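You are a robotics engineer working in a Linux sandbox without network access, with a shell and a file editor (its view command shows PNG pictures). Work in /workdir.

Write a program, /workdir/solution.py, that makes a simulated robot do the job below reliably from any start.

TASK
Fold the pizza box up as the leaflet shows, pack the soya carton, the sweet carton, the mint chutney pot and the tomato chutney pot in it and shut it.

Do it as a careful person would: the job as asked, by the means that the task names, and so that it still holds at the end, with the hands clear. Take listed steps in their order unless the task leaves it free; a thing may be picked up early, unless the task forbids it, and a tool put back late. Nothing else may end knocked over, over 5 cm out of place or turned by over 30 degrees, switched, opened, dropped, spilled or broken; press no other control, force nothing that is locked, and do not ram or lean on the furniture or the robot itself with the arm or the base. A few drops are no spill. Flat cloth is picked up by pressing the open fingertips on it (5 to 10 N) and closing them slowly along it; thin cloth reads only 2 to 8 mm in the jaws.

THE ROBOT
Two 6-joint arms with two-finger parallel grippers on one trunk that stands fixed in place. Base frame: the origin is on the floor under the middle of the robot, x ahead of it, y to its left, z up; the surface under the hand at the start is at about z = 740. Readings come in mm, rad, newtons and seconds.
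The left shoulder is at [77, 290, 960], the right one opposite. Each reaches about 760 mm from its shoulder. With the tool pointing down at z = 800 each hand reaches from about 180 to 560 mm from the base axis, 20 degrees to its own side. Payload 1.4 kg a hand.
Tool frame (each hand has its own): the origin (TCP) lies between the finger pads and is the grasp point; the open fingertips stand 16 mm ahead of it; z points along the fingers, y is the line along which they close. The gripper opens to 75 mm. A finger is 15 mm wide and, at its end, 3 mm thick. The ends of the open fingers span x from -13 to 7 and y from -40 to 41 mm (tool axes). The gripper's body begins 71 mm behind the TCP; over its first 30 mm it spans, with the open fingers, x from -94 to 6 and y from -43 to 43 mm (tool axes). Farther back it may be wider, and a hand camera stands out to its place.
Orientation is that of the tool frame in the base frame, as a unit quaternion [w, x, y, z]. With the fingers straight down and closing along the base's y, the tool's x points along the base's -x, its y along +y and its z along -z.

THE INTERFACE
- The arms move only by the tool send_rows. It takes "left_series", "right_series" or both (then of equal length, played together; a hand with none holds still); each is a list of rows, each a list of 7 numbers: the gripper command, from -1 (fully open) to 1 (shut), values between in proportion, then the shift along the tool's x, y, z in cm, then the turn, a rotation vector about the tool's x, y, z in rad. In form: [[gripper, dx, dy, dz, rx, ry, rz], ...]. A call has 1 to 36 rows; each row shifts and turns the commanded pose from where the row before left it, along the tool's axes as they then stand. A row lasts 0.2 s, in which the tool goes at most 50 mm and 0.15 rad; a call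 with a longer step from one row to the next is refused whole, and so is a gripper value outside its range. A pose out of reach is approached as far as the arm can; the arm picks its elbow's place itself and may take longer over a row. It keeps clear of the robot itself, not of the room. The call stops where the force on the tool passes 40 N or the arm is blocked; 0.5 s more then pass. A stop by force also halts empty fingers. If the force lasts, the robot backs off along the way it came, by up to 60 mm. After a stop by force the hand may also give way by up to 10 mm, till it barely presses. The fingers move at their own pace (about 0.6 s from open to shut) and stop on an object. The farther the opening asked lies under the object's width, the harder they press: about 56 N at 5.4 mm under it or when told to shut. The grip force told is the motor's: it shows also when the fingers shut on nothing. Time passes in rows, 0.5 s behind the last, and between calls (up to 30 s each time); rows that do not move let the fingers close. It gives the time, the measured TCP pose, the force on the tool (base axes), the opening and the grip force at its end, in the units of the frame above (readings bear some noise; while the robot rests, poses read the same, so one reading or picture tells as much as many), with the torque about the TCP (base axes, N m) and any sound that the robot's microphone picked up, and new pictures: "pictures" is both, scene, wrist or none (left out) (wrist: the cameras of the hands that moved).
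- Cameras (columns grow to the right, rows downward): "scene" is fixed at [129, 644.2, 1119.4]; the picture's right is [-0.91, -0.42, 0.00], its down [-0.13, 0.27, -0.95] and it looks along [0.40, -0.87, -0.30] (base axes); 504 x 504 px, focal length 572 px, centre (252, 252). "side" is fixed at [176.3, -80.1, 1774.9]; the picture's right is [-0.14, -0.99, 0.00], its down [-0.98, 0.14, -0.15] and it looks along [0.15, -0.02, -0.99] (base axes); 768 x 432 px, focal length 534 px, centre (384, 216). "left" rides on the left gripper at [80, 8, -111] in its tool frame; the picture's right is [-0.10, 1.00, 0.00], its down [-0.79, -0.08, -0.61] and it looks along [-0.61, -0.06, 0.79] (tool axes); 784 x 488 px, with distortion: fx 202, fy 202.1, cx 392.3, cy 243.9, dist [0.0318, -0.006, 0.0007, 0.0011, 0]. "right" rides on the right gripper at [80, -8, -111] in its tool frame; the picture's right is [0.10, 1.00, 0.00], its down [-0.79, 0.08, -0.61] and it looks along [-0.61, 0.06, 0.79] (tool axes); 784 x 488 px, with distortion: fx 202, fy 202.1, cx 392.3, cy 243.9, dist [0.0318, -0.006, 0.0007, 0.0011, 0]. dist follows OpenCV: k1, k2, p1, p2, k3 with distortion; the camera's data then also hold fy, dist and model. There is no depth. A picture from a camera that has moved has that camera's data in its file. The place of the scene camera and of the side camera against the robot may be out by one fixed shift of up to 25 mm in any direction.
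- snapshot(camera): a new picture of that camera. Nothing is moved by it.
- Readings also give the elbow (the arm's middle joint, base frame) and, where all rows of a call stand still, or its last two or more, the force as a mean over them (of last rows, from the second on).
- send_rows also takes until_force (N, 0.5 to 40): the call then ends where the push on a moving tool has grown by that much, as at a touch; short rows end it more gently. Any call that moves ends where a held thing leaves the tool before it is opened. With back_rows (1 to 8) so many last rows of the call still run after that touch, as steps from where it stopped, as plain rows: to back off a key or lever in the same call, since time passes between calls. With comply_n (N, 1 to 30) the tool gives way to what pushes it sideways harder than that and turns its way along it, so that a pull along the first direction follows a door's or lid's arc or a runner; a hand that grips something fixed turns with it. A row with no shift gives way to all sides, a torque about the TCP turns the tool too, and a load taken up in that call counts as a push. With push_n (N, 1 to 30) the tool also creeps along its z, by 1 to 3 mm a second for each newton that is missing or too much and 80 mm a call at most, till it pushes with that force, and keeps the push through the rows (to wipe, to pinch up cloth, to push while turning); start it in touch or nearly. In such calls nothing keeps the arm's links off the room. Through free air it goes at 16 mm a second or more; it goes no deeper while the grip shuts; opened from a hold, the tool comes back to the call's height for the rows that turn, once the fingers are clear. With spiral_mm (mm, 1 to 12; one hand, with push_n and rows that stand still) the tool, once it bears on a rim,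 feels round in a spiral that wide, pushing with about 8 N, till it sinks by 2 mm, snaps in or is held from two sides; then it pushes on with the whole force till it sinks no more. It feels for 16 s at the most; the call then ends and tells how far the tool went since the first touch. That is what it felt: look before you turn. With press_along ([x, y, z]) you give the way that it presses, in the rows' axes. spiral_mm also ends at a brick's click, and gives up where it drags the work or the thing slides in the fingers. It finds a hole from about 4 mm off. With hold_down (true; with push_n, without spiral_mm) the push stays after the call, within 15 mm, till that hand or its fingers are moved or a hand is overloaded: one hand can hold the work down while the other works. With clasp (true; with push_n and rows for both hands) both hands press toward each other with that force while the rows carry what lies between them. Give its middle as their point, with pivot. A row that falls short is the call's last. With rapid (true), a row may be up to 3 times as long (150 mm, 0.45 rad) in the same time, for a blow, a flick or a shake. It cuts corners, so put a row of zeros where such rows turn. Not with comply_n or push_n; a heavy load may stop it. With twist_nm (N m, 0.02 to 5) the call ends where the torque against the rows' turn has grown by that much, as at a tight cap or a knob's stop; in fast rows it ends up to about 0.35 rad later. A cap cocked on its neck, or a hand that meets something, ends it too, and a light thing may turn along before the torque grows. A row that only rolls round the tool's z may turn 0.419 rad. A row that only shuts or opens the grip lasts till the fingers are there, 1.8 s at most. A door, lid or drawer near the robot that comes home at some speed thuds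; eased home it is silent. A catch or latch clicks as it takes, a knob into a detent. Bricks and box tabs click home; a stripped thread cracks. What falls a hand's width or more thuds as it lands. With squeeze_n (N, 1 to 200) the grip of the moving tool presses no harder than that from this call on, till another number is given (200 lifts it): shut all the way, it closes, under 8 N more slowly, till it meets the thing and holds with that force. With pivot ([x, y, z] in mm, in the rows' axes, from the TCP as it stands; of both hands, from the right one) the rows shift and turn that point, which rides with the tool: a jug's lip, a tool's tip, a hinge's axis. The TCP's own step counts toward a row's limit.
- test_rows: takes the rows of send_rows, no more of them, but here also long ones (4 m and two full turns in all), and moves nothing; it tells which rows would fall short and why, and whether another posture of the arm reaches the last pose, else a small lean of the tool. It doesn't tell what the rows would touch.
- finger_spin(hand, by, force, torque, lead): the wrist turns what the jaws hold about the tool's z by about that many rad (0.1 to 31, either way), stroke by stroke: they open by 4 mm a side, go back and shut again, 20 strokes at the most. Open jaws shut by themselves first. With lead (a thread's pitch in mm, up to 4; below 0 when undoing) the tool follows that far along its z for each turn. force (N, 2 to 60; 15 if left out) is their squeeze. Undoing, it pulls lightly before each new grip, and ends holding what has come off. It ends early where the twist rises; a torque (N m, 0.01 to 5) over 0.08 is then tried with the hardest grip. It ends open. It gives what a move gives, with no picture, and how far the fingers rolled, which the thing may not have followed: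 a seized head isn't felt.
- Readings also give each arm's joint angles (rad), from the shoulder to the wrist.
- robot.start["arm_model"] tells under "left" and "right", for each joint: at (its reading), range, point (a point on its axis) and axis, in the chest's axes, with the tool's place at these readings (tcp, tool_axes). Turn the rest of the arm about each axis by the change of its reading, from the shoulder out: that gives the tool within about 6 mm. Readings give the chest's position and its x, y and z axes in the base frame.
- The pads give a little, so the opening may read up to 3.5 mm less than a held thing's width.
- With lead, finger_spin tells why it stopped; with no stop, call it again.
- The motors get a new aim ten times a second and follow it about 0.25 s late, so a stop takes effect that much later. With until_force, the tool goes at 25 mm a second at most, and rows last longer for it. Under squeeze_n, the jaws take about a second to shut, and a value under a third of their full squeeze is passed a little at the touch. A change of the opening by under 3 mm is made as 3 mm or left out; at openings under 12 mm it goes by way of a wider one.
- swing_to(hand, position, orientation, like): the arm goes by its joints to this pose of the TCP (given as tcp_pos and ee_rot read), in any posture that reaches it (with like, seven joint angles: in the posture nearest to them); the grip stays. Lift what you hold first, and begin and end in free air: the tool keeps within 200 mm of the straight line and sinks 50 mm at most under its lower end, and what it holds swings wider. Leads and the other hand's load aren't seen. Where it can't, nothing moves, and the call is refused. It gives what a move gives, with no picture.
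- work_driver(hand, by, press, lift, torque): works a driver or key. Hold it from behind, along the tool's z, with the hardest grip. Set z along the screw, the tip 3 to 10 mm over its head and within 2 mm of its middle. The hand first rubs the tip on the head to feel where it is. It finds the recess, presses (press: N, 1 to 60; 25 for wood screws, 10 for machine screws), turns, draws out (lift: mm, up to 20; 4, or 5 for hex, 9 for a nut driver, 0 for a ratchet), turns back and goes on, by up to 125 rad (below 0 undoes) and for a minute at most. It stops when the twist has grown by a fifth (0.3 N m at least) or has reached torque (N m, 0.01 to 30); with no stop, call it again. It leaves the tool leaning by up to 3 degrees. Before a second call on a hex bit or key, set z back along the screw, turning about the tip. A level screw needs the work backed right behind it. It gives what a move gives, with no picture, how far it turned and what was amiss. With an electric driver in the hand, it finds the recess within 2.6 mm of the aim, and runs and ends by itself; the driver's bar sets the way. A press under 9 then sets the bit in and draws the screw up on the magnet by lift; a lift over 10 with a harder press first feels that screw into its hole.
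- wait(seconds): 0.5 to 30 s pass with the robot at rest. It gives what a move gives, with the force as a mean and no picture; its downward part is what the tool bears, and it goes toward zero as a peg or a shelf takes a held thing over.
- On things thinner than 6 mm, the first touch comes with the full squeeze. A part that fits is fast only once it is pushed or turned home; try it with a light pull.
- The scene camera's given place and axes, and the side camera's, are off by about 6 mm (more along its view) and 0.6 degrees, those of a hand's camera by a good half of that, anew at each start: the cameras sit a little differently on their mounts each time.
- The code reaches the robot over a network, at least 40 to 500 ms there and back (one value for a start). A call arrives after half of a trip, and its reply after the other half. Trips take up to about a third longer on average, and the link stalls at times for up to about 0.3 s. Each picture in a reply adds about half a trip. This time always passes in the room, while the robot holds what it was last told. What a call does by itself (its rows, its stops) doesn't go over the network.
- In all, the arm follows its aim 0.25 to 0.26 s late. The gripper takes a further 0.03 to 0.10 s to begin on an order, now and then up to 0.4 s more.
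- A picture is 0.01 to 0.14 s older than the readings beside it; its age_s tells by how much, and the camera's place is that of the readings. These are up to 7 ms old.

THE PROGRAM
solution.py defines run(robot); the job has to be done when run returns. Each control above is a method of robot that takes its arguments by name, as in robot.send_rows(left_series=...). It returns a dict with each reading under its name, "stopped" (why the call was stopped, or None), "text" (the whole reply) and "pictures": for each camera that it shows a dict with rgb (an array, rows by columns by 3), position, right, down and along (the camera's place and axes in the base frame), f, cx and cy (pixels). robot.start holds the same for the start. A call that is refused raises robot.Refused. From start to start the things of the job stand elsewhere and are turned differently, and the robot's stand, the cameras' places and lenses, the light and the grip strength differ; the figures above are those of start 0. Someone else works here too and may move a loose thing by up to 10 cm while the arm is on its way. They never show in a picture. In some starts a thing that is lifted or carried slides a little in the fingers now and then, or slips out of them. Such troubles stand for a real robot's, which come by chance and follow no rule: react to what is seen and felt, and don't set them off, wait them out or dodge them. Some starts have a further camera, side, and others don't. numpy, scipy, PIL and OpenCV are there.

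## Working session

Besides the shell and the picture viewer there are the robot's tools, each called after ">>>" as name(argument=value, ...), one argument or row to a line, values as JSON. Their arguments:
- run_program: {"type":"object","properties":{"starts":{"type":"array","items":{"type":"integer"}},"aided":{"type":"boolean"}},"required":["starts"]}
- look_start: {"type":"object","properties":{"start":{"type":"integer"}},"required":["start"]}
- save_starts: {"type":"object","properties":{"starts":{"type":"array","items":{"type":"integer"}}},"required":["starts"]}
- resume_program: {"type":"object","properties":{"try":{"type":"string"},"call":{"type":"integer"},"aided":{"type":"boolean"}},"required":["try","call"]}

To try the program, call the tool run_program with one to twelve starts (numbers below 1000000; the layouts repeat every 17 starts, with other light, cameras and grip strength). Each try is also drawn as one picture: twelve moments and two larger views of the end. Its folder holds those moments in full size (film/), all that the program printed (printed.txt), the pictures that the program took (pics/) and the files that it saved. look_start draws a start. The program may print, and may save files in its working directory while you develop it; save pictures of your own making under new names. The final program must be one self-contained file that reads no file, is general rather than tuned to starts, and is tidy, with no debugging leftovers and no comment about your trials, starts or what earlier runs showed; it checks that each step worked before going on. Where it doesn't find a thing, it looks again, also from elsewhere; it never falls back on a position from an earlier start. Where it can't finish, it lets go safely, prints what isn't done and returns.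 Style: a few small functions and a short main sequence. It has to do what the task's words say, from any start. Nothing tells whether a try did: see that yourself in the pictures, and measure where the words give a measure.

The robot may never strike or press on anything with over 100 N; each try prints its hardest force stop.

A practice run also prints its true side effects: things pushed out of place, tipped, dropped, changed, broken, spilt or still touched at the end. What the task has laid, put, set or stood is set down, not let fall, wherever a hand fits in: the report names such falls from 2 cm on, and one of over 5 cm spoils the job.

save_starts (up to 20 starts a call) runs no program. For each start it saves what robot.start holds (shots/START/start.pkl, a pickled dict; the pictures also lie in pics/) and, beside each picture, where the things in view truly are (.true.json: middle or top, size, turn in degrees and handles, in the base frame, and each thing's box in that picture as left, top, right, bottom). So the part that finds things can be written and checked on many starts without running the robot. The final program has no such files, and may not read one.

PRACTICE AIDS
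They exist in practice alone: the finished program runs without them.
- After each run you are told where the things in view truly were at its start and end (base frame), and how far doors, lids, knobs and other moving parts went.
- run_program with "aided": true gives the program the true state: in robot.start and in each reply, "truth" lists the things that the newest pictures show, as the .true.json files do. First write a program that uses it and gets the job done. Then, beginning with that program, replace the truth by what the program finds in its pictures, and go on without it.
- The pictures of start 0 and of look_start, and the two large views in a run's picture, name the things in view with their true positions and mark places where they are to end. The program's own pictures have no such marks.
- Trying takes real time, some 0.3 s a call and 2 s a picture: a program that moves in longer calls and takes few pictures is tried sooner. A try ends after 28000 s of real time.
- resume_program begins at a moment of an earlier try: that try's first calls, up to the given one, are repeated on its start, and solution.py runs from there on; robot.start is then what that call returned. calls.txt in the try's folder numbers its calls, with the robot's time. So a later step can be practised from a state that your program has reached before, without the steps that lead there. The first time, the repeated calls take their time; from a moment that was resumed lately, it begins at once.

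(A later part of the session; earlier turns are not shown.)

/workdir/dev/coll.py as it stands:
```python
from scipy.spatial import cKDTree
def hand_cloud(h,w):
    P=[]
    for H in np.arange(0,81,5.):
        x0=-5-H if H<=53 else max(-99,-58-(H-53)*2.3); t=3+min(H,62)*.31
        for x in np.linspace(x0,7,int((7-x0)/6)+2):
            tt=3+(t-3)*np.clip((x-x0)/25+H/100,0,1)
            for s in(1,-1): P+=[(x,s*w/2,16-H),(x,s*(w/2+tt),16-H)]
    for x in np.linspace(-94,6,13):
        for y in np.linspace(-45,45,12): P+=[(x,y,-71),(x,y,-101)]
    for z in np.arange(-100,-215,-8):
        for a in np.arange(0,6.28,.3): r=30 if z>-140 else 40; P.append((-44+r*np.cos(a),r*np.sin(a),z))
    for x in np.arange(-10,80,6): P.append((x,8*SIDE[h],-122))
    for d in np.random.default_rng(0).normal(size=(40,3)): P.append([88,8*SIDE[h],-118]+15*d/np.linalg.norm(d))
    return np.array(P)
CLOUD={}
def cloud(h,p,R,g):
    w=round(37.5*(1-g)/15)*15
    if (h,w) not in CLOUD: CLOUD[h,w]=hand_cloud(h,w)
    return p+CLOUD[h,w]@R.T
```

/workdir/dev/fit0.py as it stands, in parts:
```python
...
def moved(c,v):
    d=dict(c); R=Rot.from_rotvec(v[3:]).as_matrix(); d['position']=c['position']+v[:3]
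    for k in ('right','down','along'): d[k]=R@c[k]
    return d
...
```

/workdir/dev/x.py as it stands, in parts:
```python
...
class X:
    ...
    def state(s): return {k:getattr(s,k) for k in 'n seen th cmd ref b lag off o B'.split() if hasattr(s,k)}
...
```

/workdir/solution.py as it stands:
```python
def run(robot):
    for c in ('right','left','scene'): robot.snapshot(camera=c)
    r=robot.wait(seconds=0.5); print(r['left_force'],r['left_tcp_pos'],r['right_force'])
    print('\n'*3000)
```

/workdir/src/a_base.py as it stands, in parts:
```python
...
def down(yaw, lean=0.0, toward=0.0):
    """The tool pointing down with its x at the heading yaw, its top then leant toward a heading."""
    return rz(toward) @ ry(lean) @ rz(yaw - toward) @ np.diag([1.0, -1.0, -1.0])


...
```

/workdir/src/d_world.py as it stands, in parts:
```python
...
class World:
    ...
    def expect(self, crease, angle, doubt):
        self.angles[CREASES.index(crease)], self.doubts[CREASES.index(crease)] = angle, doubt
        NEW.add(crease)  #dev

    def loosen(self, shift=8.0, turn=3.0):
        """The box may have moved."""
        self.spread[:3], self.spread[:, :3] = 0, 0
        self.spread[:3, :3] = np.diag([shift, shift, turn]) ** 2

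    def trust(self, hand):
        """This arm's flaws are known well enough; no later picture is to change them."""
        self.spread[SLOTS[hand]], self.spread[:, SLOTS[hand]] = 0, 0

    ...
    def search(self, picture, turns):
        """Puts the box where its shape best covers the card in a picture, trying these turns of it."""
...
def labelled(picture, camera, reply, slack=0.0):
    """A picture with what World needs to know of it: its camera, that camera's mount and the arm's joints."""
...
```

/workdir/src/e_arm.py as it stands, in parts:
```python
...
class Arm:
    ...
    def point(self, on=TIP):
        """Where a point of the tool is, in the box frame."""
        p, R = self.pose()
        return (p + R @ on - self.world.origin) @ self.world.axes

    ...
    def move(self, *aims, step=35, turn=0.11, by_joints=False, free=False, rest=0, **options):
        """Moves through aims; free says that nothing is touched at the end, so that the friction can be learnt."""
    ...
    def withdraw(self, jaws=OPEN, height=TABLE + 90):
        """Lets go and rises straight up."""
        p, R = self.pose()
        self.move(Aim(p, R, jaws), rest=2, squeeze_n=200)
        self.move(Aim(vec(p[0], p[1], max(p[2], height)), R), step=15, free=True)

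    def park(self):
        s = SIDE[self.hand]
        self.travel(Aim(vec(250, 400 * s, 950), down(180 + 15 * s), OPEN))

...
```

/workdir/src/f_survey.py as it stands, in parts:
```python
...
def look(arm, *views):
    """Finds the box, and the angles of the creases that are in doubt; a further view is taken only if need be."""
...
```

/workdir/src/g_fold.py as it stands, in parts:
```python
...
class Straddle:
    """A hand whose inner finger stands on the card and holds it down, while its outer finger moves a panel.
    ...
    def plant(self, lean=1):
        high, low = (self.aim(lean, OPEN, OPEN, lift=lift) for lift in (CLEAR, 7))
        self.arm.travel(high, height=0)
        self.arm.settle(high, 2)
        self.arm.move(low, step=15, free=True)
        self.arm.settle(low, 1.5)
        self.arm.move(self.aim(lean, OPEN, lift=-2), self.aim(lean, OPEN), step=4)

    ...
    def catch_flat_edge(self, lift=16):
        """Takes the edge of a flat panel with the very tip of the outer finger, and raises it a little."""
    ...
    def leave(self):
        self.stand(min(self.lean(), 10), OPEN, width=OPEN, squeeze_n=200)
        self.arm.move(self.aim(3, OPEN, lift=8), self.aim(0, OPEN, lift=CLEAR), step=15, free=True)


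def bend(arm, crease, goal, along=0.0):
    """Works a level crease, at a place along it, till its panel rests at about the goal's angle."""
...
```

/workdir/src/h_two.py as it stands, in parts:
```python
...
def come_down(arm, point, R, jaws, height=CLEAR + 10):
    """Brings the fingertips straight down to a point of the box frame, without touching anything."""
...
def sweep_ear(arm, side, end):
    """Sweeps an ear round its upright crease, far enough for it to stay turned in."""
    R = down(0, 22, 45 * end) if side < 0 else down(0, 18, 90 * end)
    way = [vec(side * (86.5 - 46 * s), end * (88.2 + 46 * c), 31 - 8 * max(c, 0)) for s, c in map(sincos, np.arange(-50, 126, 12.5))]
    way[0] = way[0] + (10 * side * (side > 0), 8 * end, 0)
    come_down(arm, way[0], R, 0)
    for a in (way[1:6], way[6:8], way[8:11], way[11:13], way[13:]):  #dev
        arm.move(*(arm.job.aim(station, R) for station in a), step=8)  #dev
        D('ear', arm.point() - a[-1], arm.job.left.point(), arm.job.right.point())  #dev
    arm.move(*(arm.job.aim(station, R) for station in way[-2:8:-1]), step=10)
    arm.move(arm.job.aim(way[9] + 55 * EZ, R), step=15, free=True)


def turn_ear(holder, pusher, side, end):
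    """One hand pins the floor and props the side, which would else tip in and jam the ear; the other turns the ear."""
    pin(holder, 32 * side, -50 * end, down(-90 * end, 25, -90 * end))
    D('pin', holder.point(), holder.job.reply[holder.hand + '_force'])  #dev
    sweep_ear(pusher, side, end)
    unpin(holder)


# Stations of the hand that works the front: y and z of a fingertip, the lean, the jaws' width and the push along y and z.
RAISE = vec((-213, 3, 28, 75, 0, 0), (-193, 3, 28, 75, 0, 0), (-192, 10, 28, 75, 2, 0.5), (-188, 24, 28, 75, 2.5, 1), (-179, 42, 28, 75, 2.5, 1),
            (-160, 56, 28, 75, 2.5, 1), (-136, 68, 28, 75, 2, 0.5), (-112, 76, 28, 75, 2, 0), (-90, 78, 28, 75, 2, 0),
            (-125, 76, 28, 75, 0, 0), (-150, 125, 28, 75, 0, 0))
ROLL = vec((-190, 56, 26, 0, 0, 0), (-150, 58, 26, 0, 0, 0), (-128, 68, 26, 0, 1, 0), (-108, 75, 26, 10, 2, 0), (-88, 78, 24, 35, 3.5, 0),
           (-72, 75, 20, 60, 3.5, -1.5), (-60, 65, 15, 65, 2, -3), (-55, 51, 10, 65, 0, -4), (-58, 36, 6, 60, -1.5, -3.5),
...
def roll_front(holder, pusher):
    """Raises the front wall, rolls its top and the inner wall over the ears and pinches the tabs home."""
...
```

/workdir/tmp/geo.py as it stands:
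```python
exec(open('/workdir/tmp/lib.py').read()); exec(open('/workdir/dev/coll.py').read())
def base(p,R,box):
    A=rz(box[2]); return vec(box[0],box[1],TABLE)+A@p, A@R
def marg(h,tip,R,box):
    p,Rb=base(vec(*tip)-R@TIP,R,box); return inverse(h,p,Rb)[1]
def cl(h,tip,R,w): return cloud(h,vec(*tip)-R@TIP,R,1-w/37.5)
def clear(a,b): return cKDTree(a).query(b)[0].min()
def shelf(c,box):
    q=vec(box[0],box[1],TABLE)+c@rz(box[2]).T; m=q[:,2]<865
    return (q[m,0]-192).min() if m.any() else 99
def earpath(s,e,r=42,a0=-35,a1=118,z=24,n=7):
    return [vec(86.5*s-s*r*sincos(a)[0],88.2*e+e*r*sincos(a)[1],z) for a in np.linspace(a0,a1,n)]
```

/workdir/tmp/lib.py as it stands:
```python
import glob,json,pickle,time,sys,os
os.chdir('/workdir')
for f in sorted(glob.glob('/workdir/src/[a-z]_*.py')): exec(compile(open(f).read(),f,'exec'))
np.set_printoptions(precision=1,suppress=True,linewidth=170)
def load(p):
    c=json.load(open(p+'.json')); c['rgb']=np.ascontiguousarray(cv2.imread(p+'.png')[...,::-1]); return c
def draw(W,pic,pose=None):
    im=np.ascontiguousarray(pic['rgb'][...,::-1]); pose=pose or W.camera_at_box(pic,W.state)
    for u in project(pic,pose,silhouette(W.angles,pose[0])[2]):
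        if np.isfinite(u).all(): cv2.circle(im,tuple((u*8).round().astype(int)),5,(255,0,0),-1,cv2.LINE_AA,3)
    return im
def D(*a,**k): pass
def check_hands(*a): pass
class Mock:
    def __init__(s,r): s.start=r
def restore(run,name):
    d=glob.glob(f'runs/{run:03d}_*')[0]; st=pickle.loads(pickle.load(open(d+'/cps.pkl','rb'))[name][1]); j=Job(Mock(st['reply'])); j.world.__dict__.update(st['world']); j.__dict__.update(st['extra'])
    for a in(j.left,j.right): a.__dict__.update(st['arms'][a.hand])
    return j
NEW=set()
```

```bash
cd /workdir; python3 - <<'E'
s=open('src/h_two.py').read()
a=s.index("    way = [vec(side * (86.5"); b=s.index("def turn_ear")
s=s[:a]+'''    way = [vec(side * (86.5 - 46 * s), end * (88.2 + 46 * c), 31 - 8 * max(c, 0)) for s, c in map(sincos, np.arange(-50, 151, 12.5))]
    way[0] = way[0] + (10 * side * (side > 0), 8 * end, 0)
    come_down(arm, way[0], R, 0)
    arm.move(*(arm.job.aim(station, R) for station in way[1:]), step=8)
    D('ear', arm.point() - way[-1], arm.job.left.point(), arm.job.right.point())  #dev
    arm.move(*(arm.job.aim(station, R) for station in (*way[-2:10:-1], way[9])), step=10)
    arm.move(arm.job.aim(way[9] + 55 * EZ, R), step=15, free=True)


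'''+s[b:]
open('src/h_two.py','w').write(s)
E
cat > dev/x2.py <<'E'
QUIET=False
def experiment(j):
    W=j.world; W.trust('left'); W.trust('right'); j.left.at=j.right.at=TIP
    look(j.right)
    for s in (-1,1): turn_ear(j.right,j.left,s,-1)
    j.left.park(); cp('fe')
    for s in (-1,1): turn_ear(j.left,j.right,s,1)
    j.left.park()
    for n in ('front ear+','front ear-','back ear+','back ear-'): W.expect(n,85,3)
    cp('ears'); bend(j.right,'inner',10,22); cp('strip')
    roll_front(j.right,j.left); j.left.park()
    for n in ('front','top','inner','front ear+','front ear-','side+','side-'): j.world.expect(n,90,2)
    look(j.right); cp('roll')
E
./mk x2 41 sides; grep -n "def experiment" -A14 runs/045_start13/solution.py | cut -c1-200
```

```text
041_start13 200
956:def experiment(j):
957-    look(j.right)
958-    for s in (-1,1): turn_ear(j.right,j.left,s,-1)
959-    j.left.park()
960-    for m in '+-': j.world.expect('front ear'+m,70,9); j.world.expect('side'+m,84,5)
961-    look(j.right); cp('fe'); j.right.park()
962-    for s in (-1,1): turn_ear(j.left,j.right,s,1)
963-    j.left.park()
964-    for m in '+-': j.world.expect('back ear'+m,70,9); j.world.expect('side'+m,84,5)
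965-    look(j.right); cp('ears')
```

>>> resume_program(
  try="041_start13",
  call=200,
  aided=true,
)

```text
start 13: the program ran to its end; ended at 748 s after 189 calls; force stops 0; side effects: none; picture: runs/054_start13/film.png
truly, at the start (base frame, mm): pizza box middle [392.0, -180.0, 741.0], turned -172.0 degrees; soya carton middle [381.0, 186.0, 764.0], turned -101.0 degrees; pizza box inside top [393.0, -182.0, 743.0], turned -172.0 degrees; sweet carton middle [459.0, 171.0, 760.0], turned -101.0 degrees; mint chutney pot middle [231.0, 216.0, 763.0], turned -101.0 degrees; tomato chutney pot middle [305.0, 201.0, 763.0], turned -101.0 degrees; snack board middle [344.0, 194.0, 744.0], turned -101.0 degrees; pizza box right front ear middle [266.0, -79.0, 741.0], turned to -0.0 degrees (shut 90.0, open 0.0); pizza box right side middle [282.0, -195.0, 741.0], turned to 0.0 degrees (shut 90.0, open 0.0); pizza box inner wall middle [369.0, -9.0, 741.0], turned to 0.0 degrees (shut 90.0, open 0.0); pizza box front wall middle [376.0, -64.0, 741.0], turned to -0.0 degrees (shut 90.0, open 0.0); pizza box wall top middle [373.0, -36.0, 741.0], turned to -0.0 degrees (shut 90.0, open 0.0); pizza box right back ear middle [298.0, -310.0, 741.0], turned to 0.0 degrees (shut 90.0, open 0.0); pizza box left front ear middle [487.0, -48.0, 741.0], turned to -0.0 degrees (shut 90.0, open 0.0); pizza box back wall middle [408.0, -296.0, 741.0], turned to -0.0 degrees (shut 90.0, open 0.0); pizza box left side middle [503.0, -165.0, 741.0], turned to 0.0 degrees (shut 90.0, open 0.0)
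truly, at the end (base frame, mm): pizza box middle [375.0, -180.0, 742.0], turned -174.0 degrees; soya carton middle [381.0, 186.0, 764.0], turned -101.0 degrees; pizza box inside top [375.0, -181.0, 743.0], turned -174.0 degrees; sweet carton middle [459.0, 171.0, 760.0], turned -101.0 degrees; mint chutney pot middle [231.0, 216.0, 763.0], turned -101.0 degrees; tomato chutney pot middle [305.0, 201.0, 763.0], turned -101.0 degrees; pizza box left back ear middle [449.0, -265.0, 771.0], turned to 79.6 degrees (shut 90.0, open 0.0); pizza box left side middle [465.0, -169.0, 766.0], turned to 80.0 degrees (shut 90.0, open 0.0); pizza box right back ear middle [322.0, -281.0, 771.0], turned to 75.8 degrees (shut 90.0, open 0.0); pizza box right side middle [285.0, -190.0, 766.0], turned to 80.0 degrees (shut 90.0, open 0.0); pizza box left front ear middle [427.0, -77.0, 771.0], turned to 75.0 degrees (shut 90.0, open 0.0); pizza box back wall middle [388.0, -296.0, 742.0], turned to 0.0 degrees (shut 90.0, open 0.0); pizza box right front ear middle [302.0, -93.0, 771.0], turned to 77.5 degrees (shut 90.0, open 0.0); pizza box front wall middle [362.0, -64.0, 741.0], turned to -0.0 degrees (shut 90.0, open 0.0); pizza box wall top middle [358.0, -35.0, 742.0], turned to 0.8 degrees (shut 90.0, open 0.0); pizza box inner wall middle [355.0, -8.0, 744.0], turned to 5.2 degrees (shut 90.0, open 0.0)
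truly, parts that move: pizza box right front ear turns from 90 (shut) to 0 (open) degrees: -0 at the start, -8.9 to 149.9 on the way, 77.5 at the end; pizza box right side turns from 90 (shut) to 0 (open) degrees: 0 at the start, 0 to 85.3 on the way, 80 at the end; pizza box inner wall turns from 90 (shut) to 0 (open) degrees: 0 at the start, -0.3 to 21.3 on the way, 5.2 at the end; pizza box front wall turns from 90 (shut) to 0 (open) degrees: -0 at the start, -0.1 to 0.1 on the way, -0 at the end; pizza box wall top turns from 90 (shut) to 0 (open) degrees: -0 at the start, -0 to 15.2 on the way, 0.8 at the end; pizza box right back ear turns from 90 (shut) to 0 (open) degrees: 0 at the start, -9 to 146.6 on the way, 75.8 at the end; pizza box left front ear turns from 90 (shut) to 0 (open) degrees: -0 at the start, -3.7 to 146.8 on the way, 75 at the end; pizza box back wall turns from 90 (shut) to 0 (open) degrees: -0 at the start, -0 to -0 on the way, 0 at the end
```

```bash
cd /workdir; ./pr
```

```text
runs/054_start13
201 look 209 [ 370.9 -185.4  187.6] 
206 pin0 [-32.6  50.2  10.4] 
207 pin [-37.6  50.5   5.6] [2.5, 0.7, 20.0] 
213 ear [-3.8 -7.2  0.2] [-67.3 -55.6  31.2] [-36.4  50.6   5.6]  fe-=147 side-=74
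219 pin0 [32.8 49.9 10.7]  fe-=76
220 pin [31.1 50.1  4.9] [1.1, -0.2, 21.0]  side+=84
229 ear [-1.  -3.4 -0.1] [ 62.5 -51.7  30.9] [31.1 50.1  4.9]  fe+=150 side+=78
  ## hands 4 left [ 397.8 -122.6  870. ]
  ## hands 3 left [ 396.9 -124.3  848.2]
  ## hands 3 left [ 395.  -124.8  826.5]
  ## hands 3 left [ 395.  -124.8  826.5]
  ## hands 3 left [ 395.  -124.8  826.5]
  ## hands 3 left [ 395.  -124.8  826.5]
  ## hands 3 left [ 395.  -124.8  826.5]
241 pin0 [-32.3 -49.8  11.1]  fe+=78 near3
242 pin [-33.8 -46.4   8.3] [1.8, 0.3, 21.1] 
250 ear [-2.   4.4 -0.2] [-33.5 -46.5   8.1] [-65.5  52.8  30.8]  side-=80 be-=155
256 pin0 [ 32.8 -50.9   9.7]  be-=80
257 pin [ 33.6 -50.4   8.2] [2.5, -2.1, 23.0] 
260 ear [-6.5  2.6  1. ] [ 32.8 -51.    8. ] [57.  50.9 32. ]  side+=80 be+=147
266 look 116 [ 364.9 -184.4  186.4] front ear+:86 back ear+:84 front ear-:74 back ear-:88  side+=78 be+=76
279 close [6.7 2.5 1.7] [74.2  2.8 -0.3] w 67.5 7 F 25  box(379,-178,1,188,0)
281 first [5.6 1.6 2.9] [59.4  2.4 28.6] w 59.7 0 F 17  fe+=81 box(378,-184,1,188,0)
284 look 136 [ 362.2 -184.7  185.4] inner:-3  fe+=78 side+=79
301 close [ 9.5 -1.1  2.7] [74.3 -0.7  0.7] w 64.8 8 F 23  box(377,-179,1,187,0)
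303 first [9.2 0.7 3.6] [60.4  1.2 28.6] w 57.0 0 F 17  box(377,-183,1,187,0)
306 look 132 [ 362.1 -184.9  185. ] inner:-0 
323 close [ 9.1 -2.8  2.1] [72.2 -2.9  0. ] w 63.2 10 F 24  box(376,-178,1,187,0)
325 first [ 9.2 -0.7  2.8] [62.5 -0.7 29.7] w 59.7 6 F 19  inner=21 top=15
328 look 135 [ 361.2 -179.6  184.8] inner:-0  inner=4 top=0
340 close [10.1 -0.7  2.6] [73.3 -0.6  0.8] w 63.2 13 F 23  box(375,-174,1,187,0)
342 first [8.2 0.6 3.5] [60.1  0.8 29.7] w 58.1 3 F 18  inner=21 top=15 box(376,-179,1,187,0)
345 look 130 [ 361.  -180.   184.7] inner:43  inner=5 top=1
349 pin0 [ 0.2 50.4 10. ] 
358 front [  -0.7 -192.8    4.7] 75.1 
359 front [  -1.6 -185.9   13.5] 75.1 
360 front [  -6.5 -172.6   31.7] 75.1 
361 front [  -5.  -163.2   50.6] 75.1 
362 front [  -4.8 -142.1   67.9] 75.1 
363 front [  -3.3 -121.9   74. ] 75.1 
364 front [ -3.6 -96.7  86. ] 75.1 
365 front [ -2.4 -75.8  87.4] 75.1 
366 front [   1.1 -127.6   73.2] 75.1 
367 front [   0.4 -149.9  123.2] 75.1 
372 front [  -2.8 -148.2   60.4] 0.0 
373 front [  -2.9 -121.2   73.2] 0.0 
374 front [ -4.  -94.7  84.7] 10.0 
375 front [ -3.  -66.4  95.3] 35.1 
376 front [ -0.6 -56.1  85.1] 59.7 
377 front [  2.5 -57.6  61. ] 65.9 
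378 front [  5.7 -71.1  35.7] 65.9 
379 front [  5.4 -81.9  19.3] 59.7 
380 front [  4.1 -93.7  11. ] 46.2 
381 front [  0.3 -94.   10. ] 27.8 
382 front [ -2.4 -80.5  14.9] 17.8 
383 pinch [ -3.2 -87.6  15. ] 0.0 
389 look 181 [ 364.2 -182.9  185.4] front:86 top:90 inner:90 side+:81 front ear+:90 side-:79 front ear-:90 
389 end t=748 
```

```bash
cd /workdir; ls runs/054_start13/pics | grep png; cat > tmp/t1.py <<'E'
exec(open('/workdir/tmp/lib.py').read())
j=restore(54,'ears'); W=j.world
log=pickle.load(open('runs/054_start13/log.pkl','rb'))
fs=sorted(glob.glob('runs/054_start13/pics/*_right.png'))
print(dict(zip(CREASES,W.angles.round())),W.doubts)
r=[l['r'] for l in log if l['n']==266][0]
pic=labelled(load(fs[1][:-4]),'right',r)
W.search(pic,np.arange(-20,21,4.)); print(W.state[:3]); a=draw(W,pic); W.see(pic,70); print(W.state[:3],W.support,W.angles)
cv2.imwrite('tmp/a.png',cv2.resize(np.vstack([a[:330,150:650],draw(W,pic)[:330,150:650]]),None,fx=1.8,fy=1.8,interpolation=cv2.INTER_CUBIC))
E
python3 tmp/t1.py
```

```text
245_right.png
246_right.png
317_right.png
336_right.png
359_right.png
382_right.png
400_right.png
446_right.png
{'front': np.float64(-0.0), 'top': np.float64(-0.0), 'inner': np.float64(-0.0), 'back': np.float64(0.0), 'lid': np.float64(0.0), 'flap': np.float64(-0.0), 'side+': np.float64(86.0), 'front ear+': np.float64(85.0), 'back ear+': np.float64(85.0), 'wing+': np.float64(0.0), 'side-': np.float64(82.0), 'front ear-': np.float64(85.0), 'back ear-': np.float64(85.0), 'wing-': np.float64(0.0)} [0.  0.  0.  0.  0.  0.  0.2 3.  3.  0.  0.3 3.  3.  0. ]
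[ 368.  -196.   187.6]
[ 369.3 -194.1  187.5] {'floor': 0, 'front': 5, 'top': 1, 'inner': 45, 'back': 3, 'lid': 4, 'flap': 41, 'side+': 24, 'front ear+': 0, 'back ear+': 0, 'wing+': 2, 'side-': 34, 'front ear-': 0, 'back ear-': 0, 'wing-': 31} [-0.  -0.  -0.   0.1  0.  -0.  85.9 85.  85.   0.  82.2 84.8 85.   0. ]
```

View /workdir/tmp/a.png

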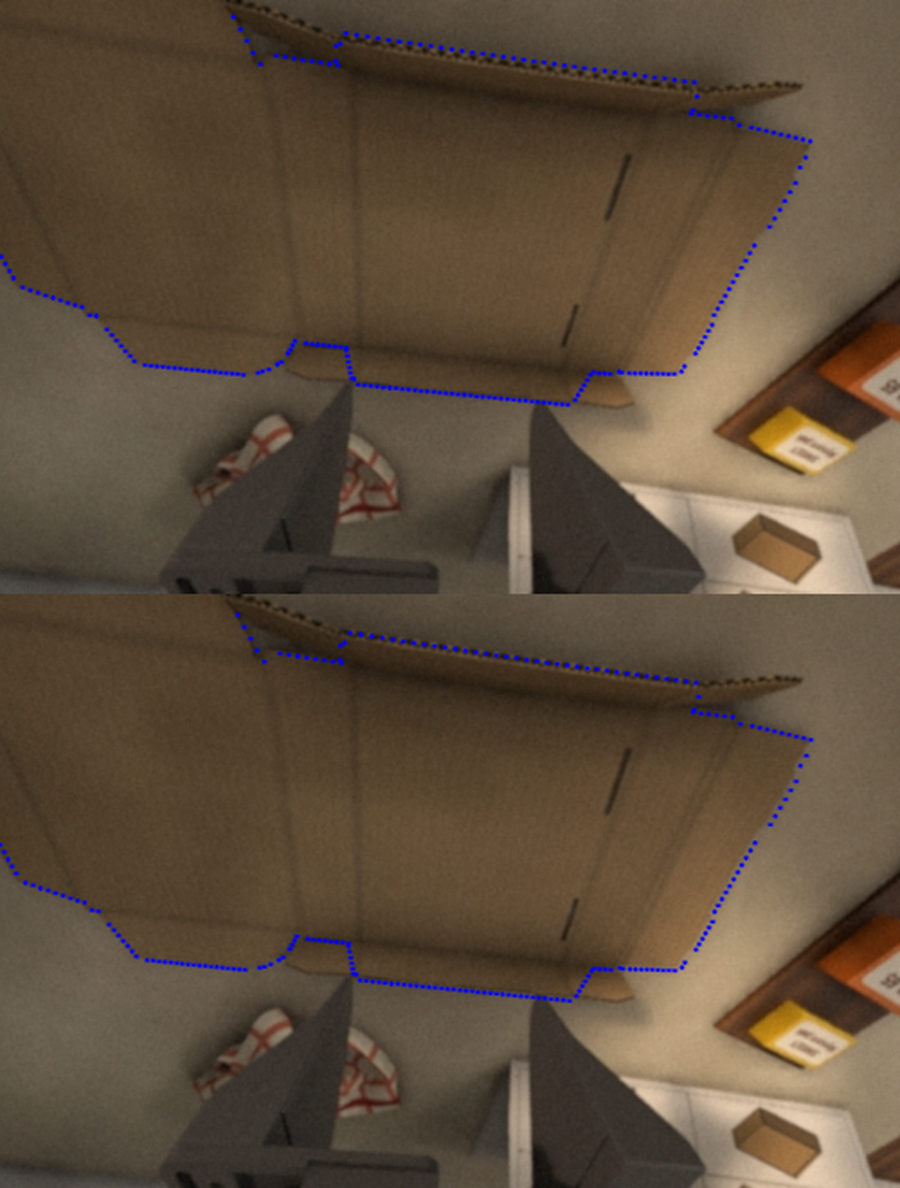

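```bash
cd /workdir; cat > tmp/t1.py <<'E'
exec(open('/workdir/tmp/lib.py').read())
log=pickle.load(open('runs/054_start13/log.pkl','rb'))
fs=sorted(glob.glob('runs/054_start13/pics/*_right.png'))
r=[l['r'] for l in log if l['n']==266][0]
ims=[]
for k in (0,1):
    j=restore(54,'ears'); W=j.world
    pic=labelled(load(fs[2][:-4]),'right',r)
    if k:
        for m in '+-': W.expect('side'+m,82,5); W.expect('front ear'+m,80,8); W.expect('back ear'+m,80,8)
    W.search(pic,np.arange(-20,21,4.)); print(W.state[:3]); W.see(pic,70); print(W.state[:3],W.support,W.angles); ims.append(draw(W,pic)[:330,100:650])
cv2.imwrite('tmp/a.png',cv2.resize(np.vstack(ims),None,fx=1.6,fy=1.6,interpolation=cv2.INTER_CUBIC))
E
python3 tmp/t1.py
```

```text
[ 372.  -180.   187.6]
[ 364.6 -183.8  186.7] {'floor': 0, 'front': 17, 'top': 1, 'inner': 39, 'back': 0, 'lid': 1, 'flap': 2, 'side+': 14, 'front ear+': 1, 'back ear+': 0, 'wing+': 2, 'side-': 17, 'front ear-': 9, 'back ear-': 3, 'wing-': 16} [-0.  -0.  -0.   0.   0.  -0.  85.3 86.2 84.   0.  81.8 73.8 87.9  0. ]
[ 368.  -184.   187.6]
[ 370.3 -186.2  187.7] {'floor': 1, 'front': 14, 'top': 2, 'inner': 42, 'back': 0, 'lid': 3, 'flap': 5, 'side+': 35, 'front ear+': 8, 'back ear+': 0, 'wing+': 3, 'side-': 20, 'front ear-': 10, 'back ear-': 7, 'wing-': 29} [-0.  -0.  -0.   0.   0.  -0.  79.8 86.8 78.1  0.  80.1 74.8 80.1 -0. ]
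```

View /workdir/tmp/a.png

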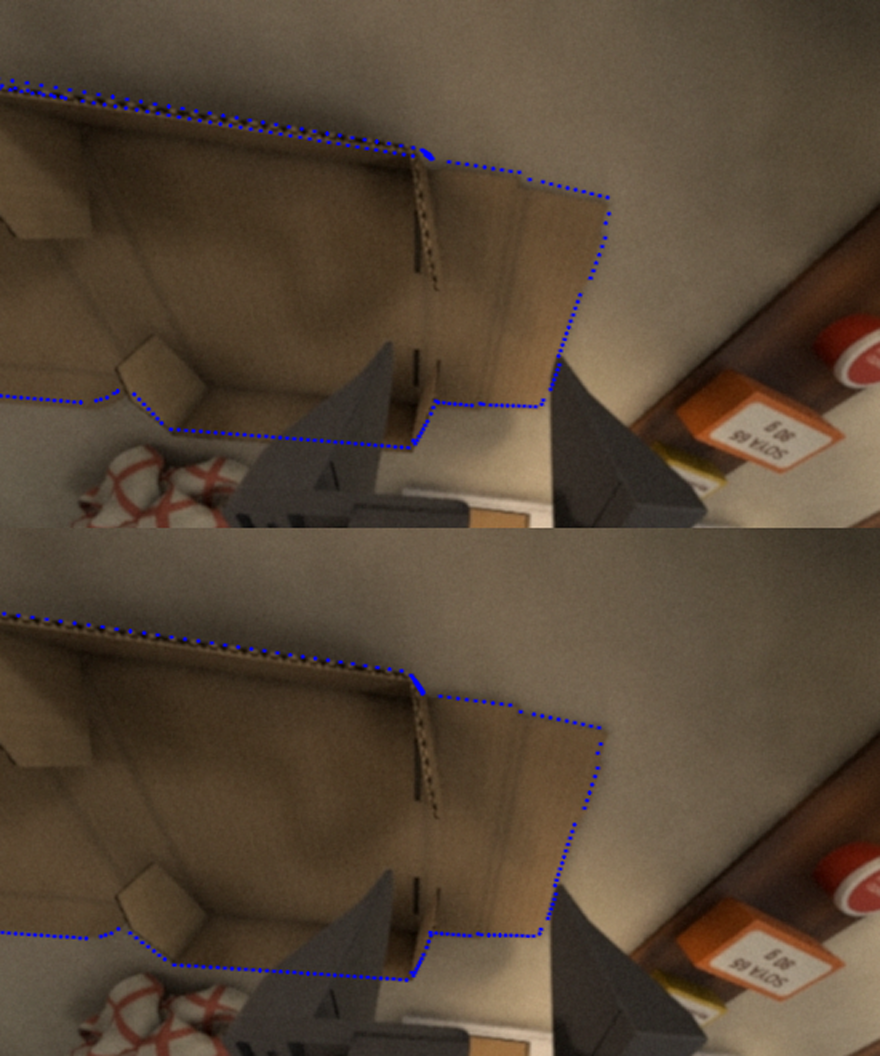

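```bash
cd /workdir; python3 - <<'E'
s=open('src/h_two.py').read()
a=s.index("def turn_ear"); b=s.index("# Stations of the hand")
s=s[:a]+'''def turn_ear(holder, pusher, side, end):
    """One hand holds the box by a side and keeps that upright; the other turns the side's ear."""
    job, point, R = holder.job, (87 * side, -50 * end, 10), ry(3 * side) @ down(-90 * end, 25, -90 * end)
    come_down(holder, point, R, 45)
    holder.move(job.aim(point, R, 0), rest=4, squeeze_n=30)
    holder.move(job.aim(point, R, force=-12 * EZ))
    D('hold', holder.point(), holder.width, holder.grip)  #dev
    sweep_ear(pusher, side, end)
    holder.move(job.aim(point, R))
    holder.withdraw(45, TABLE + 100)


'''+s[b:]
s=s.replace("np.arange(-50, 151, 12.5)","np.arange(-50, 163, 12.5)")
s=s.replace("RAISE = vec((-213, 3, 28, 75, 0, 0), (-193, 3, 28, 75, 0, 0), (-192, 10, 28, 75, 2, 0.5),","RAISE = vec((-211, 5, 28, 75, 0, 0), (-208, 0, 28, 75, 1, -1.5), (-192, 0, 28, 75, 2.5, -1.5), (-192, 10, 28, 75, 2, 0.5),")
open('src/h_two.py','w').write(s)
s=open('src/d_world.py').read()
s=s.replace('''        """The box may have moved."""
''','''        """The box may have moved, and its raised panels a little."""
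        self.doubts = np.maximum(self.doubts, 3.0 * (self.angles > 3))
''')
open('src/d_world.py','w').write(s)
E
cat > tmp/t2.py <<'E'
exec(open('/workdir/tmp/geo.py').read())
for box in ((372,-187,188),(380,-190,180),(390,-190,184),(380,-170,184),(380,-150,180)):
    print(box,[ (h,s,round(marg(h,(87*s,-50*e,10),ry(3*s)@down(-90*e,25,-90*e),box),2),round(shelf(cl(h,(87*s,-50*e,10),ry(3*s)@down(-90*e,25,-90*e),45),box))) for h,e in (('right',-1),('left',1)) for s in (-1,1)])
E
python3 tmp/t2.py
cat > dev/x2.py <<'E'
QUIET=False
def experiment(j):
    W=j.world; W.trust('left'); W.trust('right'); j.left.at=j.right.at=TIP
    look(j.right)
    for s in (-1,1): turn_ear(j.right,j.left,s,-1)
    j.right.park(); cp('fe')
    for s in (-1,1): turn_ear(j.left,j.right,s,1)
    j.left.park()
    for n in ('front ear+','front ear-','back ear+','back ear-'): W.expect(n,85,6)
    look(j.right); cp('ears')
    for i in range(3):
        hand=Straddle(j.right,vec(0,-130,0),-90); hand.plant(); hand.catch_flat_edge(26); g=j.right.grip; hand.leave(); W.expect('inner',5,3); look(j.right)
        if g>1.5: break
    cp('strip')
    roll_front(j.right,j.left); j.left.park()
    for n in ('front','top','inner','front ear+','front ear-','side+','side-'): j.world.expect(n,90,2)
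    look(j.right); cp('roll')
E
./mk x2 41 sides
```

```text
(372, -187, 188) [('right', -1, np.float64(0.44), 227), ('right', 1, np.float64(0.4), 44), ('left', -1, np.float64(0.21), 212), ('left', 1, np.float64(1.2), 29)]
(380, -190, 180) [('right', -1, np.float64(0.55), 233), ('right', 1, np.float64(0.47), 50), ('left', -1, np.float64(-1.23), 233), ('left', 1, np.float64(1.17), 50)]
(390, -190, 184) [('right', -1, np.float64(0.49), 246), ('right', 1, np.float64(0.49), 61), ('left', -1, np.float64(-1.07), 237), ('left', 1, np.float64(1.16), 54)]
(380, -170, 184) [('right', -1, np.float64(0.54), 236), ('right', 1, np.float64(0.51), 51), ('left', -1, np.float64(-0.06), 227), ('left', 1, np.float64(1.23), 44)]
(380, -150, 180) [('right', -1, np.float64(0.65), 233), ('right', 1, np.float64(0.48), 50), ('left', -1, np.float64(0.05), 233), ('left', 1, np.float64(1.26), 50)]
041_start13 200
```

>>> resume_program(
  try="041_start13",
  call=200,
  aided=true,
)

```text
start 13: the program ran to its end; ended at 477 s after 43 calls; force stops 0; side effects: none; picture: runs/055_start13/film.png
truly, at the start (base frame, mm): pizza box middle [392.0, -180.0, 741.0], turned -172.0 degrees; soya carton middle [381.0, 186.0, 764.0], turned -101.0 degrees; pizza box inside top [393.0, -182.0, 743.0], turned -172.0 degrees; sweet carton middle [459.0, 171.0, 760.0], turned -101.0 degrees; mint chutney pot middle [231.0, 216.0, 763.0], turned -101.0 degrees; tomato chutney pot middle [305.0, 201.0, 763.0], turned -101.0 degrees; snack board middle [344.0, 194.0, 744.0], turned -101.0 degrees; pizza box right front ear middle [266.0, -79.0, 741.0], turned to -0.0 degrees (shut 90.0, open 0.0); pizza box right side middle [282.0, -195.0, 741.0], turned to 0.0 degrees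 (shut 90.0, open 0.0); pizza box inner wall middle [369.0, -9.0, 741.0], turned to 0.0 degrees (shut 90.0, open 0.0); pizza box front wall middle [376.0, -64.0, 741.0], turned to -0.0 degrees (shut 90.0, open 0.0); pizza box wall top middle [373.0, -36.0, 741.0], turned to -0.0 degrees (shut 90.0, open 0.0); pizza box right back ear middle [298.0, -310.0, 741.0], turned to 0.0 degrees (shut 90.0, open 0.0); pizza box left front ear middle [487.0, -48.0, 741.0], turned to -0.0 degrees (shut 90.0, open 0.0); pizza box back wall middle [408.0, -296.0, 741.0], turned to -0.0 degrees (shut 90.0, open 0.0); pizza box left side middle [503.0, -165.0, 741.0], turned to 0.0 degrees (shut 90.0, open 0.0)
truly, at the end (base frame, mm): pizza box middle [375.0, -183.0, 742.0], turned -171.0 degrees; soya carton middle [381.0, 186.0, 764.0], turned -101.0 degrees; pizza box inside top [376.0, -185.0, 743.0], turned -171.0 degrees; sweet carton middle [459.0, 171.0, 760.0], turned -101.0 degrees; mint chutney pot middle [231.0, 216.0, 763.0], turned -101.0 degrees; tomato chutney pot middle [305.0, 201.0, 763.0], turned -101.0 degrees; pizza box right front ear middle [303.0, -103.0, 768.0], turned to 84.6 degrees (shut 90.0, open 0.0); pizza box front wall middle [357.0, -68.0, 742.0], turned to 0.0 degrees (shut 90.0, open 0.0); pizza box wall top middle [352.0, -40.0, 742.0], turned to -0.0 degrees (shut 90.0, open 0.0); pizza box inner wall middle [348.0, -12.0, 742.0], turned to -0.0 degrees (shut 90.0, open 0.0); pizza box left front ear middle [421.0, -87.0, 770.0], turned to 91.4 degrees (shut 90.0, open 0.0); pizza box right side middle [288.0, -197.0, 767.0], turned to 86.3 degrees (shut 90.0, open 0.0); pizza box left side middle [464.0, -169.0, 767.0], turned to 83.3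 degrees (shut 90.0, open 0.0); pizza box right back ear middle [302.0, -312.0, 766.0], turned to -9.0 degrees (shut 90.0, open 0.0); pizza box right lid wing middle [312.0, -428.0, 742.0], turned to 0.1 degrees (shut 90.0, open 0.0); pizza box back wall middle [394.0, -299.0, 741.0], turned to -0.0 degrees (shut 90.0, open 0.0)
truly, parts that move: pizza box right front ear turns from 90 (shut) to 0 (open) degrees: -0 at the start, -8.9 to 162.2 on the way, 84.6 at the end; pizza box right side turns from 90 (shut) to 0 (open) degrees: 0 at the start, 0 to 86.7 on the way, 86.3 at the end; pizza box inner wall turns from 90 (shut) to 0 (open) degrees: 0 at the start, 0 to 0 on the way, -0 at the end; pizza box front wall turns from 90 (shut) to 0 (open) degrees: -0 at the start, -0 to 0.1 on the way, 0 at the end; pizza box wall top turns from 90 (shut) to 0 (open) degrees: -0 at the start, -0 to -0 on the way, -0 at the end; pizza box right back ear turns from 90 (shut) to 0 (open) degrees: 0 at the start, -9 to 0 on the way, -9 at the end; pizza box left front ear turns from 90 (shut) to 0 (open) degrees: -0 at the start, -3.7 to 172 on the way, 91.4 at the end; pizza box back wall turns from 90 (shut) to 0 (open) degrees: -0 at the start, -0 to -0 on the way, -0 at the end
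```

```bash
cd /workdir; ./pr
```

```text
runs/055_start13
201 look 208 [ 369.8 -185.2  187.7] 
207 hold [-85.   50.4   6.3] 2.4 32.2  side-=86 box(374,-184,0,189,0)
216 ear [ 8.1 -9.  -3.4] [-64.6 -53.3  27.6] [-85.   50.3   6.3]  fe-=172
227 hold [86.9 51.  10.5] 2.4 32.2  fe-=91 side-=83
237 ear [-2.1 -2.4  0.1] [ 70.5 -46.8  31.1] [86.9 51.3 10.5]  fe+=162
EXC Stuck('the left hand cannot reach [ 449. -117.  826.]') ['experiment:1019', 'turn_ear:891', 'come_down:857', 'travel:657', 'move:604']
243 end t=477  fe+=85
```

```bash
cd /workdir; cat > tmp/t2.py <<'E'
exec(open('/workdir/tmp/geo.py').read())
for box in ((372,-187,188),(380,-190,180),(390,-190,184),(380,-170,184),(380,-150,180)):
    print(box,[round(float(marg('left',(-87,y,z),ry(-3)@down(-90,l,-90),box)),1) for y,l in ((-50,25),(-70,25),(-70,35),(-70,42)) for z in (10,72,114)], 'sweep',[round(float(marg('left',(-122,-126,z),down(0,l,t),box)),1) for l,t in ((22,-45),(30,-45)) for z in (26,72,114)])
E
python3 tmp/t2.py
```

```text
(372, -187, 188) [0.2, -0.2, -0.7, 0.5, 0.3, -0.0, 0.9, 0.8, 0.7, 1.0, 1.0, 0.9] sweep [0.9, 0.8, 0.7, 1.2, 1.1, 1.0]
(380, -190, 180) [-1.2, -1.7, -2.1, -0.6, -1.0, -1.5, 0.5, 0.4, 0.1, 0.7, 0.7, 0.5] sweep [0.5, 0.4, 0.2, 0.9, 0.8, 0.7]
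(390, -190, 184) [-1.1, -1.5, -2.0, -0.4, -0.8, -1.3, 0.6, 0.5, 0.3, 0.8, 0.7, 0.6] sweep [0.6, 0.5, 0.4, 1.0, 0.9, 0.8]
(380, -170, 184) [-0.1, -0.5, -1.0, 0.4, 0.2, -0.3, 0.8, 0.7, 0.6, 1.0, 0.9, 0.8] sweep [0.8, 0.7, 0.6, 1.1, 1.0, 1.0]
(380, -150, 180) [0.0, -0.4, -0.9, 0.4, 0.2, -0.3, 0.7, 0.7, 0.5, 0.9, 0.9, 0.8] sweep [0.8, 0.7, 0.6, 1.1, 1.0, 0.9]
```

```bash
cd /workdir; python3 - <<'E'
s=open('src/h_two.py').read()
s=s.replace("    job, point, R = holder.job, (87 * side, -50 * end, 10), ry(3 * side) @ down(-90 * end, 25, -90 * end)\n",
"    y, lean = (-70, 35) if end > 0 else (50, 25)\n    job, point, R = holder.job, (87 * side, y, 10), ry(3 * side) @ down(-90 * end, lean, -90 * end)\n")
open('src/h_two.py','w').write(s)
s=open('dev/x2.py').read()
s=s.replace("""    for s in (-1,1): turn_ear(j.right,j.left,s,-1)
    j.right.park(); cp('fe')
    for s in (-1,1): turn_ear(j.left,j.right,s,1)
""","""    j.right.park()
    for s in (-1,1): turn_ear(j.left,j.right,s,1)
    j.left.park(); cp('be')
    for s in (-1,1): turn_ear(j.right,j.left,s,-1)
""")
open('dev/x2.py','w').write(s)
E
./mk x2 41 sides
```

```text
041_start13 200
```

>>> resume_program(
  try="041_start13",
  call=200,
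  aided=true,
)

```text
start 13: the program ran to its end; ended at 670 s after 142 calls; force stops 0; side effects: none; picture: runs/056_start13/film.png
truly, at the start (base frame, mm): pizza box middle [392.0, -180.0, 741.0], turned -172.0 degrees; soya carton middle [381.0, 186.0, 764.0], turned -101.0 degrees; pizza box inside top [393.0, -182.0, 743.0], turned -172.0 degrees; sweet carton middle [459.0, 171.0, 760.0], turned -101.0 degrees; mint chutney pot middle [231.0, 216.0, 763.0], turned -101.0 degrees; tomato chutney pot middle [305.0, 201.0, 763.0], turned -101.0 degrees; snack board middle [344.0, 194.0, 744.0], turned -101.0 degrees; pizza box right front ear middle [266.0, -79.0, 741.0], turned to -0.0 degrees (shut 90.0, open 0.0); pizza box right side middle [282.0, -195.0, 741.0], turned to 0.0 degrees (shut 90.0, open 0.0); pizza box inner wall middle [369.0, -9.0, 741.0], turned to 0.0 degrees (shut 90.0, open 0.0); pizza box front wall middle [376.0, -64.0, 741.0], turned to -0.0 degrees (shut 90.0, open 0.0); pizza box wall top middle [373.0, -36.0, 741.0], turned to -0.0 degrees (shut 90.0, open 0.0); pizza box right back ear middle [298.0, -310.0, 741.0], turned to 0.0 degrees (shut 90.0, open 0.0); pizza box left front ear middle [487.0, -48.0, 741.0], turned to -0.0 degrees (shut 90.0, open 0.0); pizza box back wall middle [408.0, -296.0, 741.0], turned to -0.0 degrees (shut 90.0, open 0.0); pizza box left side middle [503.0, -165.0, 741.0], turned to 0.0 degrees (shut 90.0, open 0.0)
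truly, at the end (base frame, mm): pizza box middle [373.0, -177.0, 742.0], turned -171.0 degrees; soya carton middle [381.0, 186.0, 764.0], turned -101.0 degrees; pizza box inside top [373.0, -179.0, 743.0], turned -171.0 degrees; sweet carton middle [459.0, 171.0, 760.0], turned -101.0 degrees; mint chutney pot middle [231.0, 216.0, 763.0], turned -101.0 degrees; tomato chutney pot middle [305.0, 201.0, 763.0], turned -101.0 degrees; pizza box left back ear middle [447.0, -255.0, 769.0], turned to 90.2 degrees (shut 90.0, open 0.0); pizza box left side middle [461.0, -164.0, 767.0], turned to 83.6 degrees (shut 90.0, open 0.0); pizza box inner wall middle [358.0, -78.0, 798.0], turned to 59.3 degrees (shut 90.0, open 0.0); pizza box right back ear middle [327.0, -275.0, 768.0], turned to 87.3 degrees (shut 90.0, open 0.0); pizza box right side middle [286.0, -190.0, 767.0], turned to 86.4 degrees (shut 90.0, open 0.0); pizza box left front ear middle [419.0, -80.0, 770.0], turned to 88.0 degrees (shut 90.0, open 0.0); pizza box back wall middle [391.0, -292.0, 742.0], turned to 0.0 degrees (shut 90.0, open 0.0); pizza box wall top middle [354.0, -56.0, 784.0], turned to 43.6 degrees (shut 90.0, open 0.0); pizza box right front ear middle [301.0, -96.0, 768.0], turned to 84.8 degrees (shut 90.0, open 0.0); pizza box front wall middle [357.0, -71.0, 761.0], turned to 51.1 degrees (shut 90.0, open 0.0)
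truly, parts that move: pizza box right front ear turns from 90 (shut) to 0 (open) degrees: -0 at the start, -8.9 to 162.4 on the way, 84.8 at the end; pizza box right side turns from 90 (shut) to 0 (open) degrees: 0 at the start, 0 to 88.6 on the way, 86.4 at the end; pizza box inner wall turns from 90 (shut) to 0 (open) degrees: 0 at the start, 0 to 108.7 on the way, 59.3 at the end; pizza box front wall turns from 90 (shut) to 0 (open) degrees: -0 at the start, -0.1 to 91.5 on the way, 51.1 at the end; pizza box wall top turns from 90 (shut) to 0 (open) degrees: -0 at the start, -0 to 81.5 on the way, 43.6 at the end; pizza box right back ear turns from 90 (shut) to 0 (open) degrees: 0 at the start, -9 to 168.4 on the way, 87.3 at the end; pizza box left front ear turns from 90 (shut) to 0 (open) degrees: -0 at the start, -3.7 to 172 on the way, 88 at the end; pizza box back wall turns from 90 (shut) to 0 (open) degrees: -0 at the start, -0.2 to -0 on the way, 0 at the end
```

```bash
cd /workdir; ./pr
```

```text
runs/056_start13
201 look 207 [ 369.9 -185.   187.7] 
211 hold [-86.1 -69.5  12.6] 2.4 31.7  side-=87 box(376,-183,1,189,0)
219 ear [ 6.8  5.3 -2.7] [-86.5 -70.   12.4] [-65.9  49.6  28.3]  be-=172
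236 hold [ 84.  -67.1  13.8] 2.4 31.6  fe+=-6 side+=87 side-=83 be-=90 box(381,-181,1,189,0)
240 ear [-6.3  2.7  0. ] [ 84.  -67.3  13.7] [66.4 47.  31. ]  be+=168
252 hold [-87.1  49.3   7.9] 2.4 32.4  side+=86 be+=87 side-=87 box(376,-180,0,189,0)
259 ear [ 5.6 -6.9 -1. ] [-67.1 -51.2  30. ] [-87.1  49.3   7.9]  fe-=172 near20
268 hold [88.  49.7  8.1] 2.4 32.1  fe-=91 side-=84 box(374,-180,0,189,0)
273 ear [-3.4 -0.  -0.9] [ 69.3 -44.4  30.1] [88.  49.6  8. ]  fe+=162 side+=87
280 look 229 [ 363.6 -181.6  187.6] front ear+:86 back ear+:86 front ear-:92 back ear-:87  fe+=85
293 close [7.3 0.7 2.5] [71.6  0.9  0.4] w 64.3 7 F 24  box(373,-176,1,189,0)
295 first [8.6 2.1 2.8] [61.6  2.3 28.9] w 59.1 8 F 21  inner=20 top=15 fe-=99
298 look 227 [ 362.6 -178.   187.9] inner:5  inner=4 top=0 fe-=91
302 pin0 [ 0.4 49.8 10.1] 
312 front [   0.8 -206.9    0.2] 74.8 
313 front [   0.5 -192.     0.4] 75.1 
314 front [   0.3 -191.4    9.1] 75.1  inner=6 front=2 top=2
315 front [  -0.1 -188.5   22.9] 75.1  inner=10 front=7 top=6
316 front [  -0.  -181.1   40.8] 75.1  inner=14 front=13 top=10
317 front [   0.1 -161.8   56.7] 75.1  inner=17 front=26 top=13
318 front [   0.3 -140.9   66.1] 75.1  inner=13 front=43 top=10
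319 front [   0.7 -113.4   77.9] 75.1  fe+=86 side+=86 inner=11 front=67 top=8
320 front [  0.6 -86.8  81.9] 75.1  fe+=89 front=87
321 front [  -0.1 -126.3   73.8] 75.1  fe+=85 inner=8 front=59 top=4
322 front [  -0.3 -150.4  124. ] 74.8  inner=6 front=42 top=2
325 front [  -0.1 -153.2   56.1] 0.0  front=45
326 front [  -0.5 -126.2   70.8] 0.0  front=62
327 front [  -0.8 -104.7   78.4] 9.7  fe+=88 side+=85 front=78 top=3
328 front [ -0.  -81.4  86.1] 34.6  fe+=91 inner=11 front=91 top=8
329 front [ -0.8 -63.7  84.4] 59.7  fe+=102 inner=19 front=91 top=24 fe-=100
330 front [ -1.4 -51.3  72.6] 64.8  fe+=104 top=46 fe-=102
331 front [ -1.8 -46.4  58.1] 65.1  fe+=98 inner=26 top=62 fe-=99 side-=84
332 front [ -2.7 -49.7  48.3] 59.4  fe+=93 side+=86 inner=42 front=89 top=65 fe-=96 side-=86
333 front [ -3.2 -63.3  29.4] 45.9  fe+=89 side+=88 inner=66 front=88 top=78 fe-=89 side-=88
334 front [ -3.4 -66.8  24.6] 28.1  inner=74 top=79
335 front [ -2.1 -72.5  21.7] 17.0  inner=85 front=89 top=82
336 pinch [ -2.  -84.9  21.6] 8.6  inner=108 front=90 top=72
342 look 227 [ 361.9 -176.8  187.6] front:57 top:90 inner:90 side+:88 front ear+:90 side-:84 front ear-:90  fe+=85 side+=86 inner=59 front=51 top=44 fe-=88 side-=84
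342 end t=669 
```

```bash
cd /workdir; cat > tmp/t2.py <<'E'
exec(open('/workdir/tmp/geo.py').read())
box=(365,-180,188)
for lx,ll in ((0,15),(0,5),(-30,15),(-45,15),(-45,25)):
    L=cl('left',(lx,-88,20),down(0,ll),9); out=[]
    for x in (35,50,65,78):
      for yaw in (0,30,60,90,120):
        for lean in (15,25,35,45):
          for tw in (30,60,90,120):
            R=down(yaw,lean,tw); c=cl('right',(x,-87,54),R,0)
            if marg('right',(x,-87,54),R,box)>0.1 and shelf(c,box)>5: out.append((round(clear(L,c)),x,yaw,lean,tw))
    print(lx,ll,round(marg('left',(lx,-88,20),down(0,ll),box),2),[sorted([o for o in out if o[3]==l])[-2:] for l in (15,25,35,45)])
E
python3 tmp/t2.py
```

```text
0 15 0.67 [[(2, 78, 90, 15, 120), (2, 78, 120, 15, 90)], [(2, 78, 90, 25, 30), (2, 78, 120, 25, 60)], [(2, 78, 90, 35, 90), (2, 78, 90, 35, 120)], [(3, 50, 90, 45, 60), (4, 78, 90, 45, 90)]]
0 5 0.49 [[(3, 50, 120, 15, 30), (3, 50, 120, 15, 90)], [(3, 35, 120, 25, 30), (3, 78, 30, 25, 60)], [(3, 50, 60, 35, 60), (3, 65, 120, 35, 90)], [(3, 78, 120, 45, 90), (3, 78, 120, 45, 120)]]
-30 15 0.62 [[(3, 78, 30, 15, 60), (3, 78, 120, 15, 120)], [(2, 78, 120, 25, 60), (2, 78, 120, 25, 120)], [(3, 50, 90, 35, 90), (3, 78, 120, 35, 120)], [(5, 50, 30, 45, 60), (6, 78, 60, 45, 90)]]
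-45 15 0.59 [[(3, 65, 60, 15, 30), (3, 65, 120, 15, 120)], [(3, 65, 90, 25, 30), (3, 78, 120, 25, 90)], [(3, 50, 30, 35, 60), (3, 50, 120, 35, 60)], [(6, 65, 60, 45, 90), (12, 50, 30, 45, 60)]]
-45 25 0.79 [[(3, 35, 90, 15, 30), (3, 50, 90, 15, 30)], [(2, 78, 90, 25, 30), (2, 78, 120, 25, 90)], [(3, 35, 90, 35, 30), (3, 65, 90, 35, 120)], [(4, 65, 90, 45, 90), (5, 50, 120, 45, 90)]]
```

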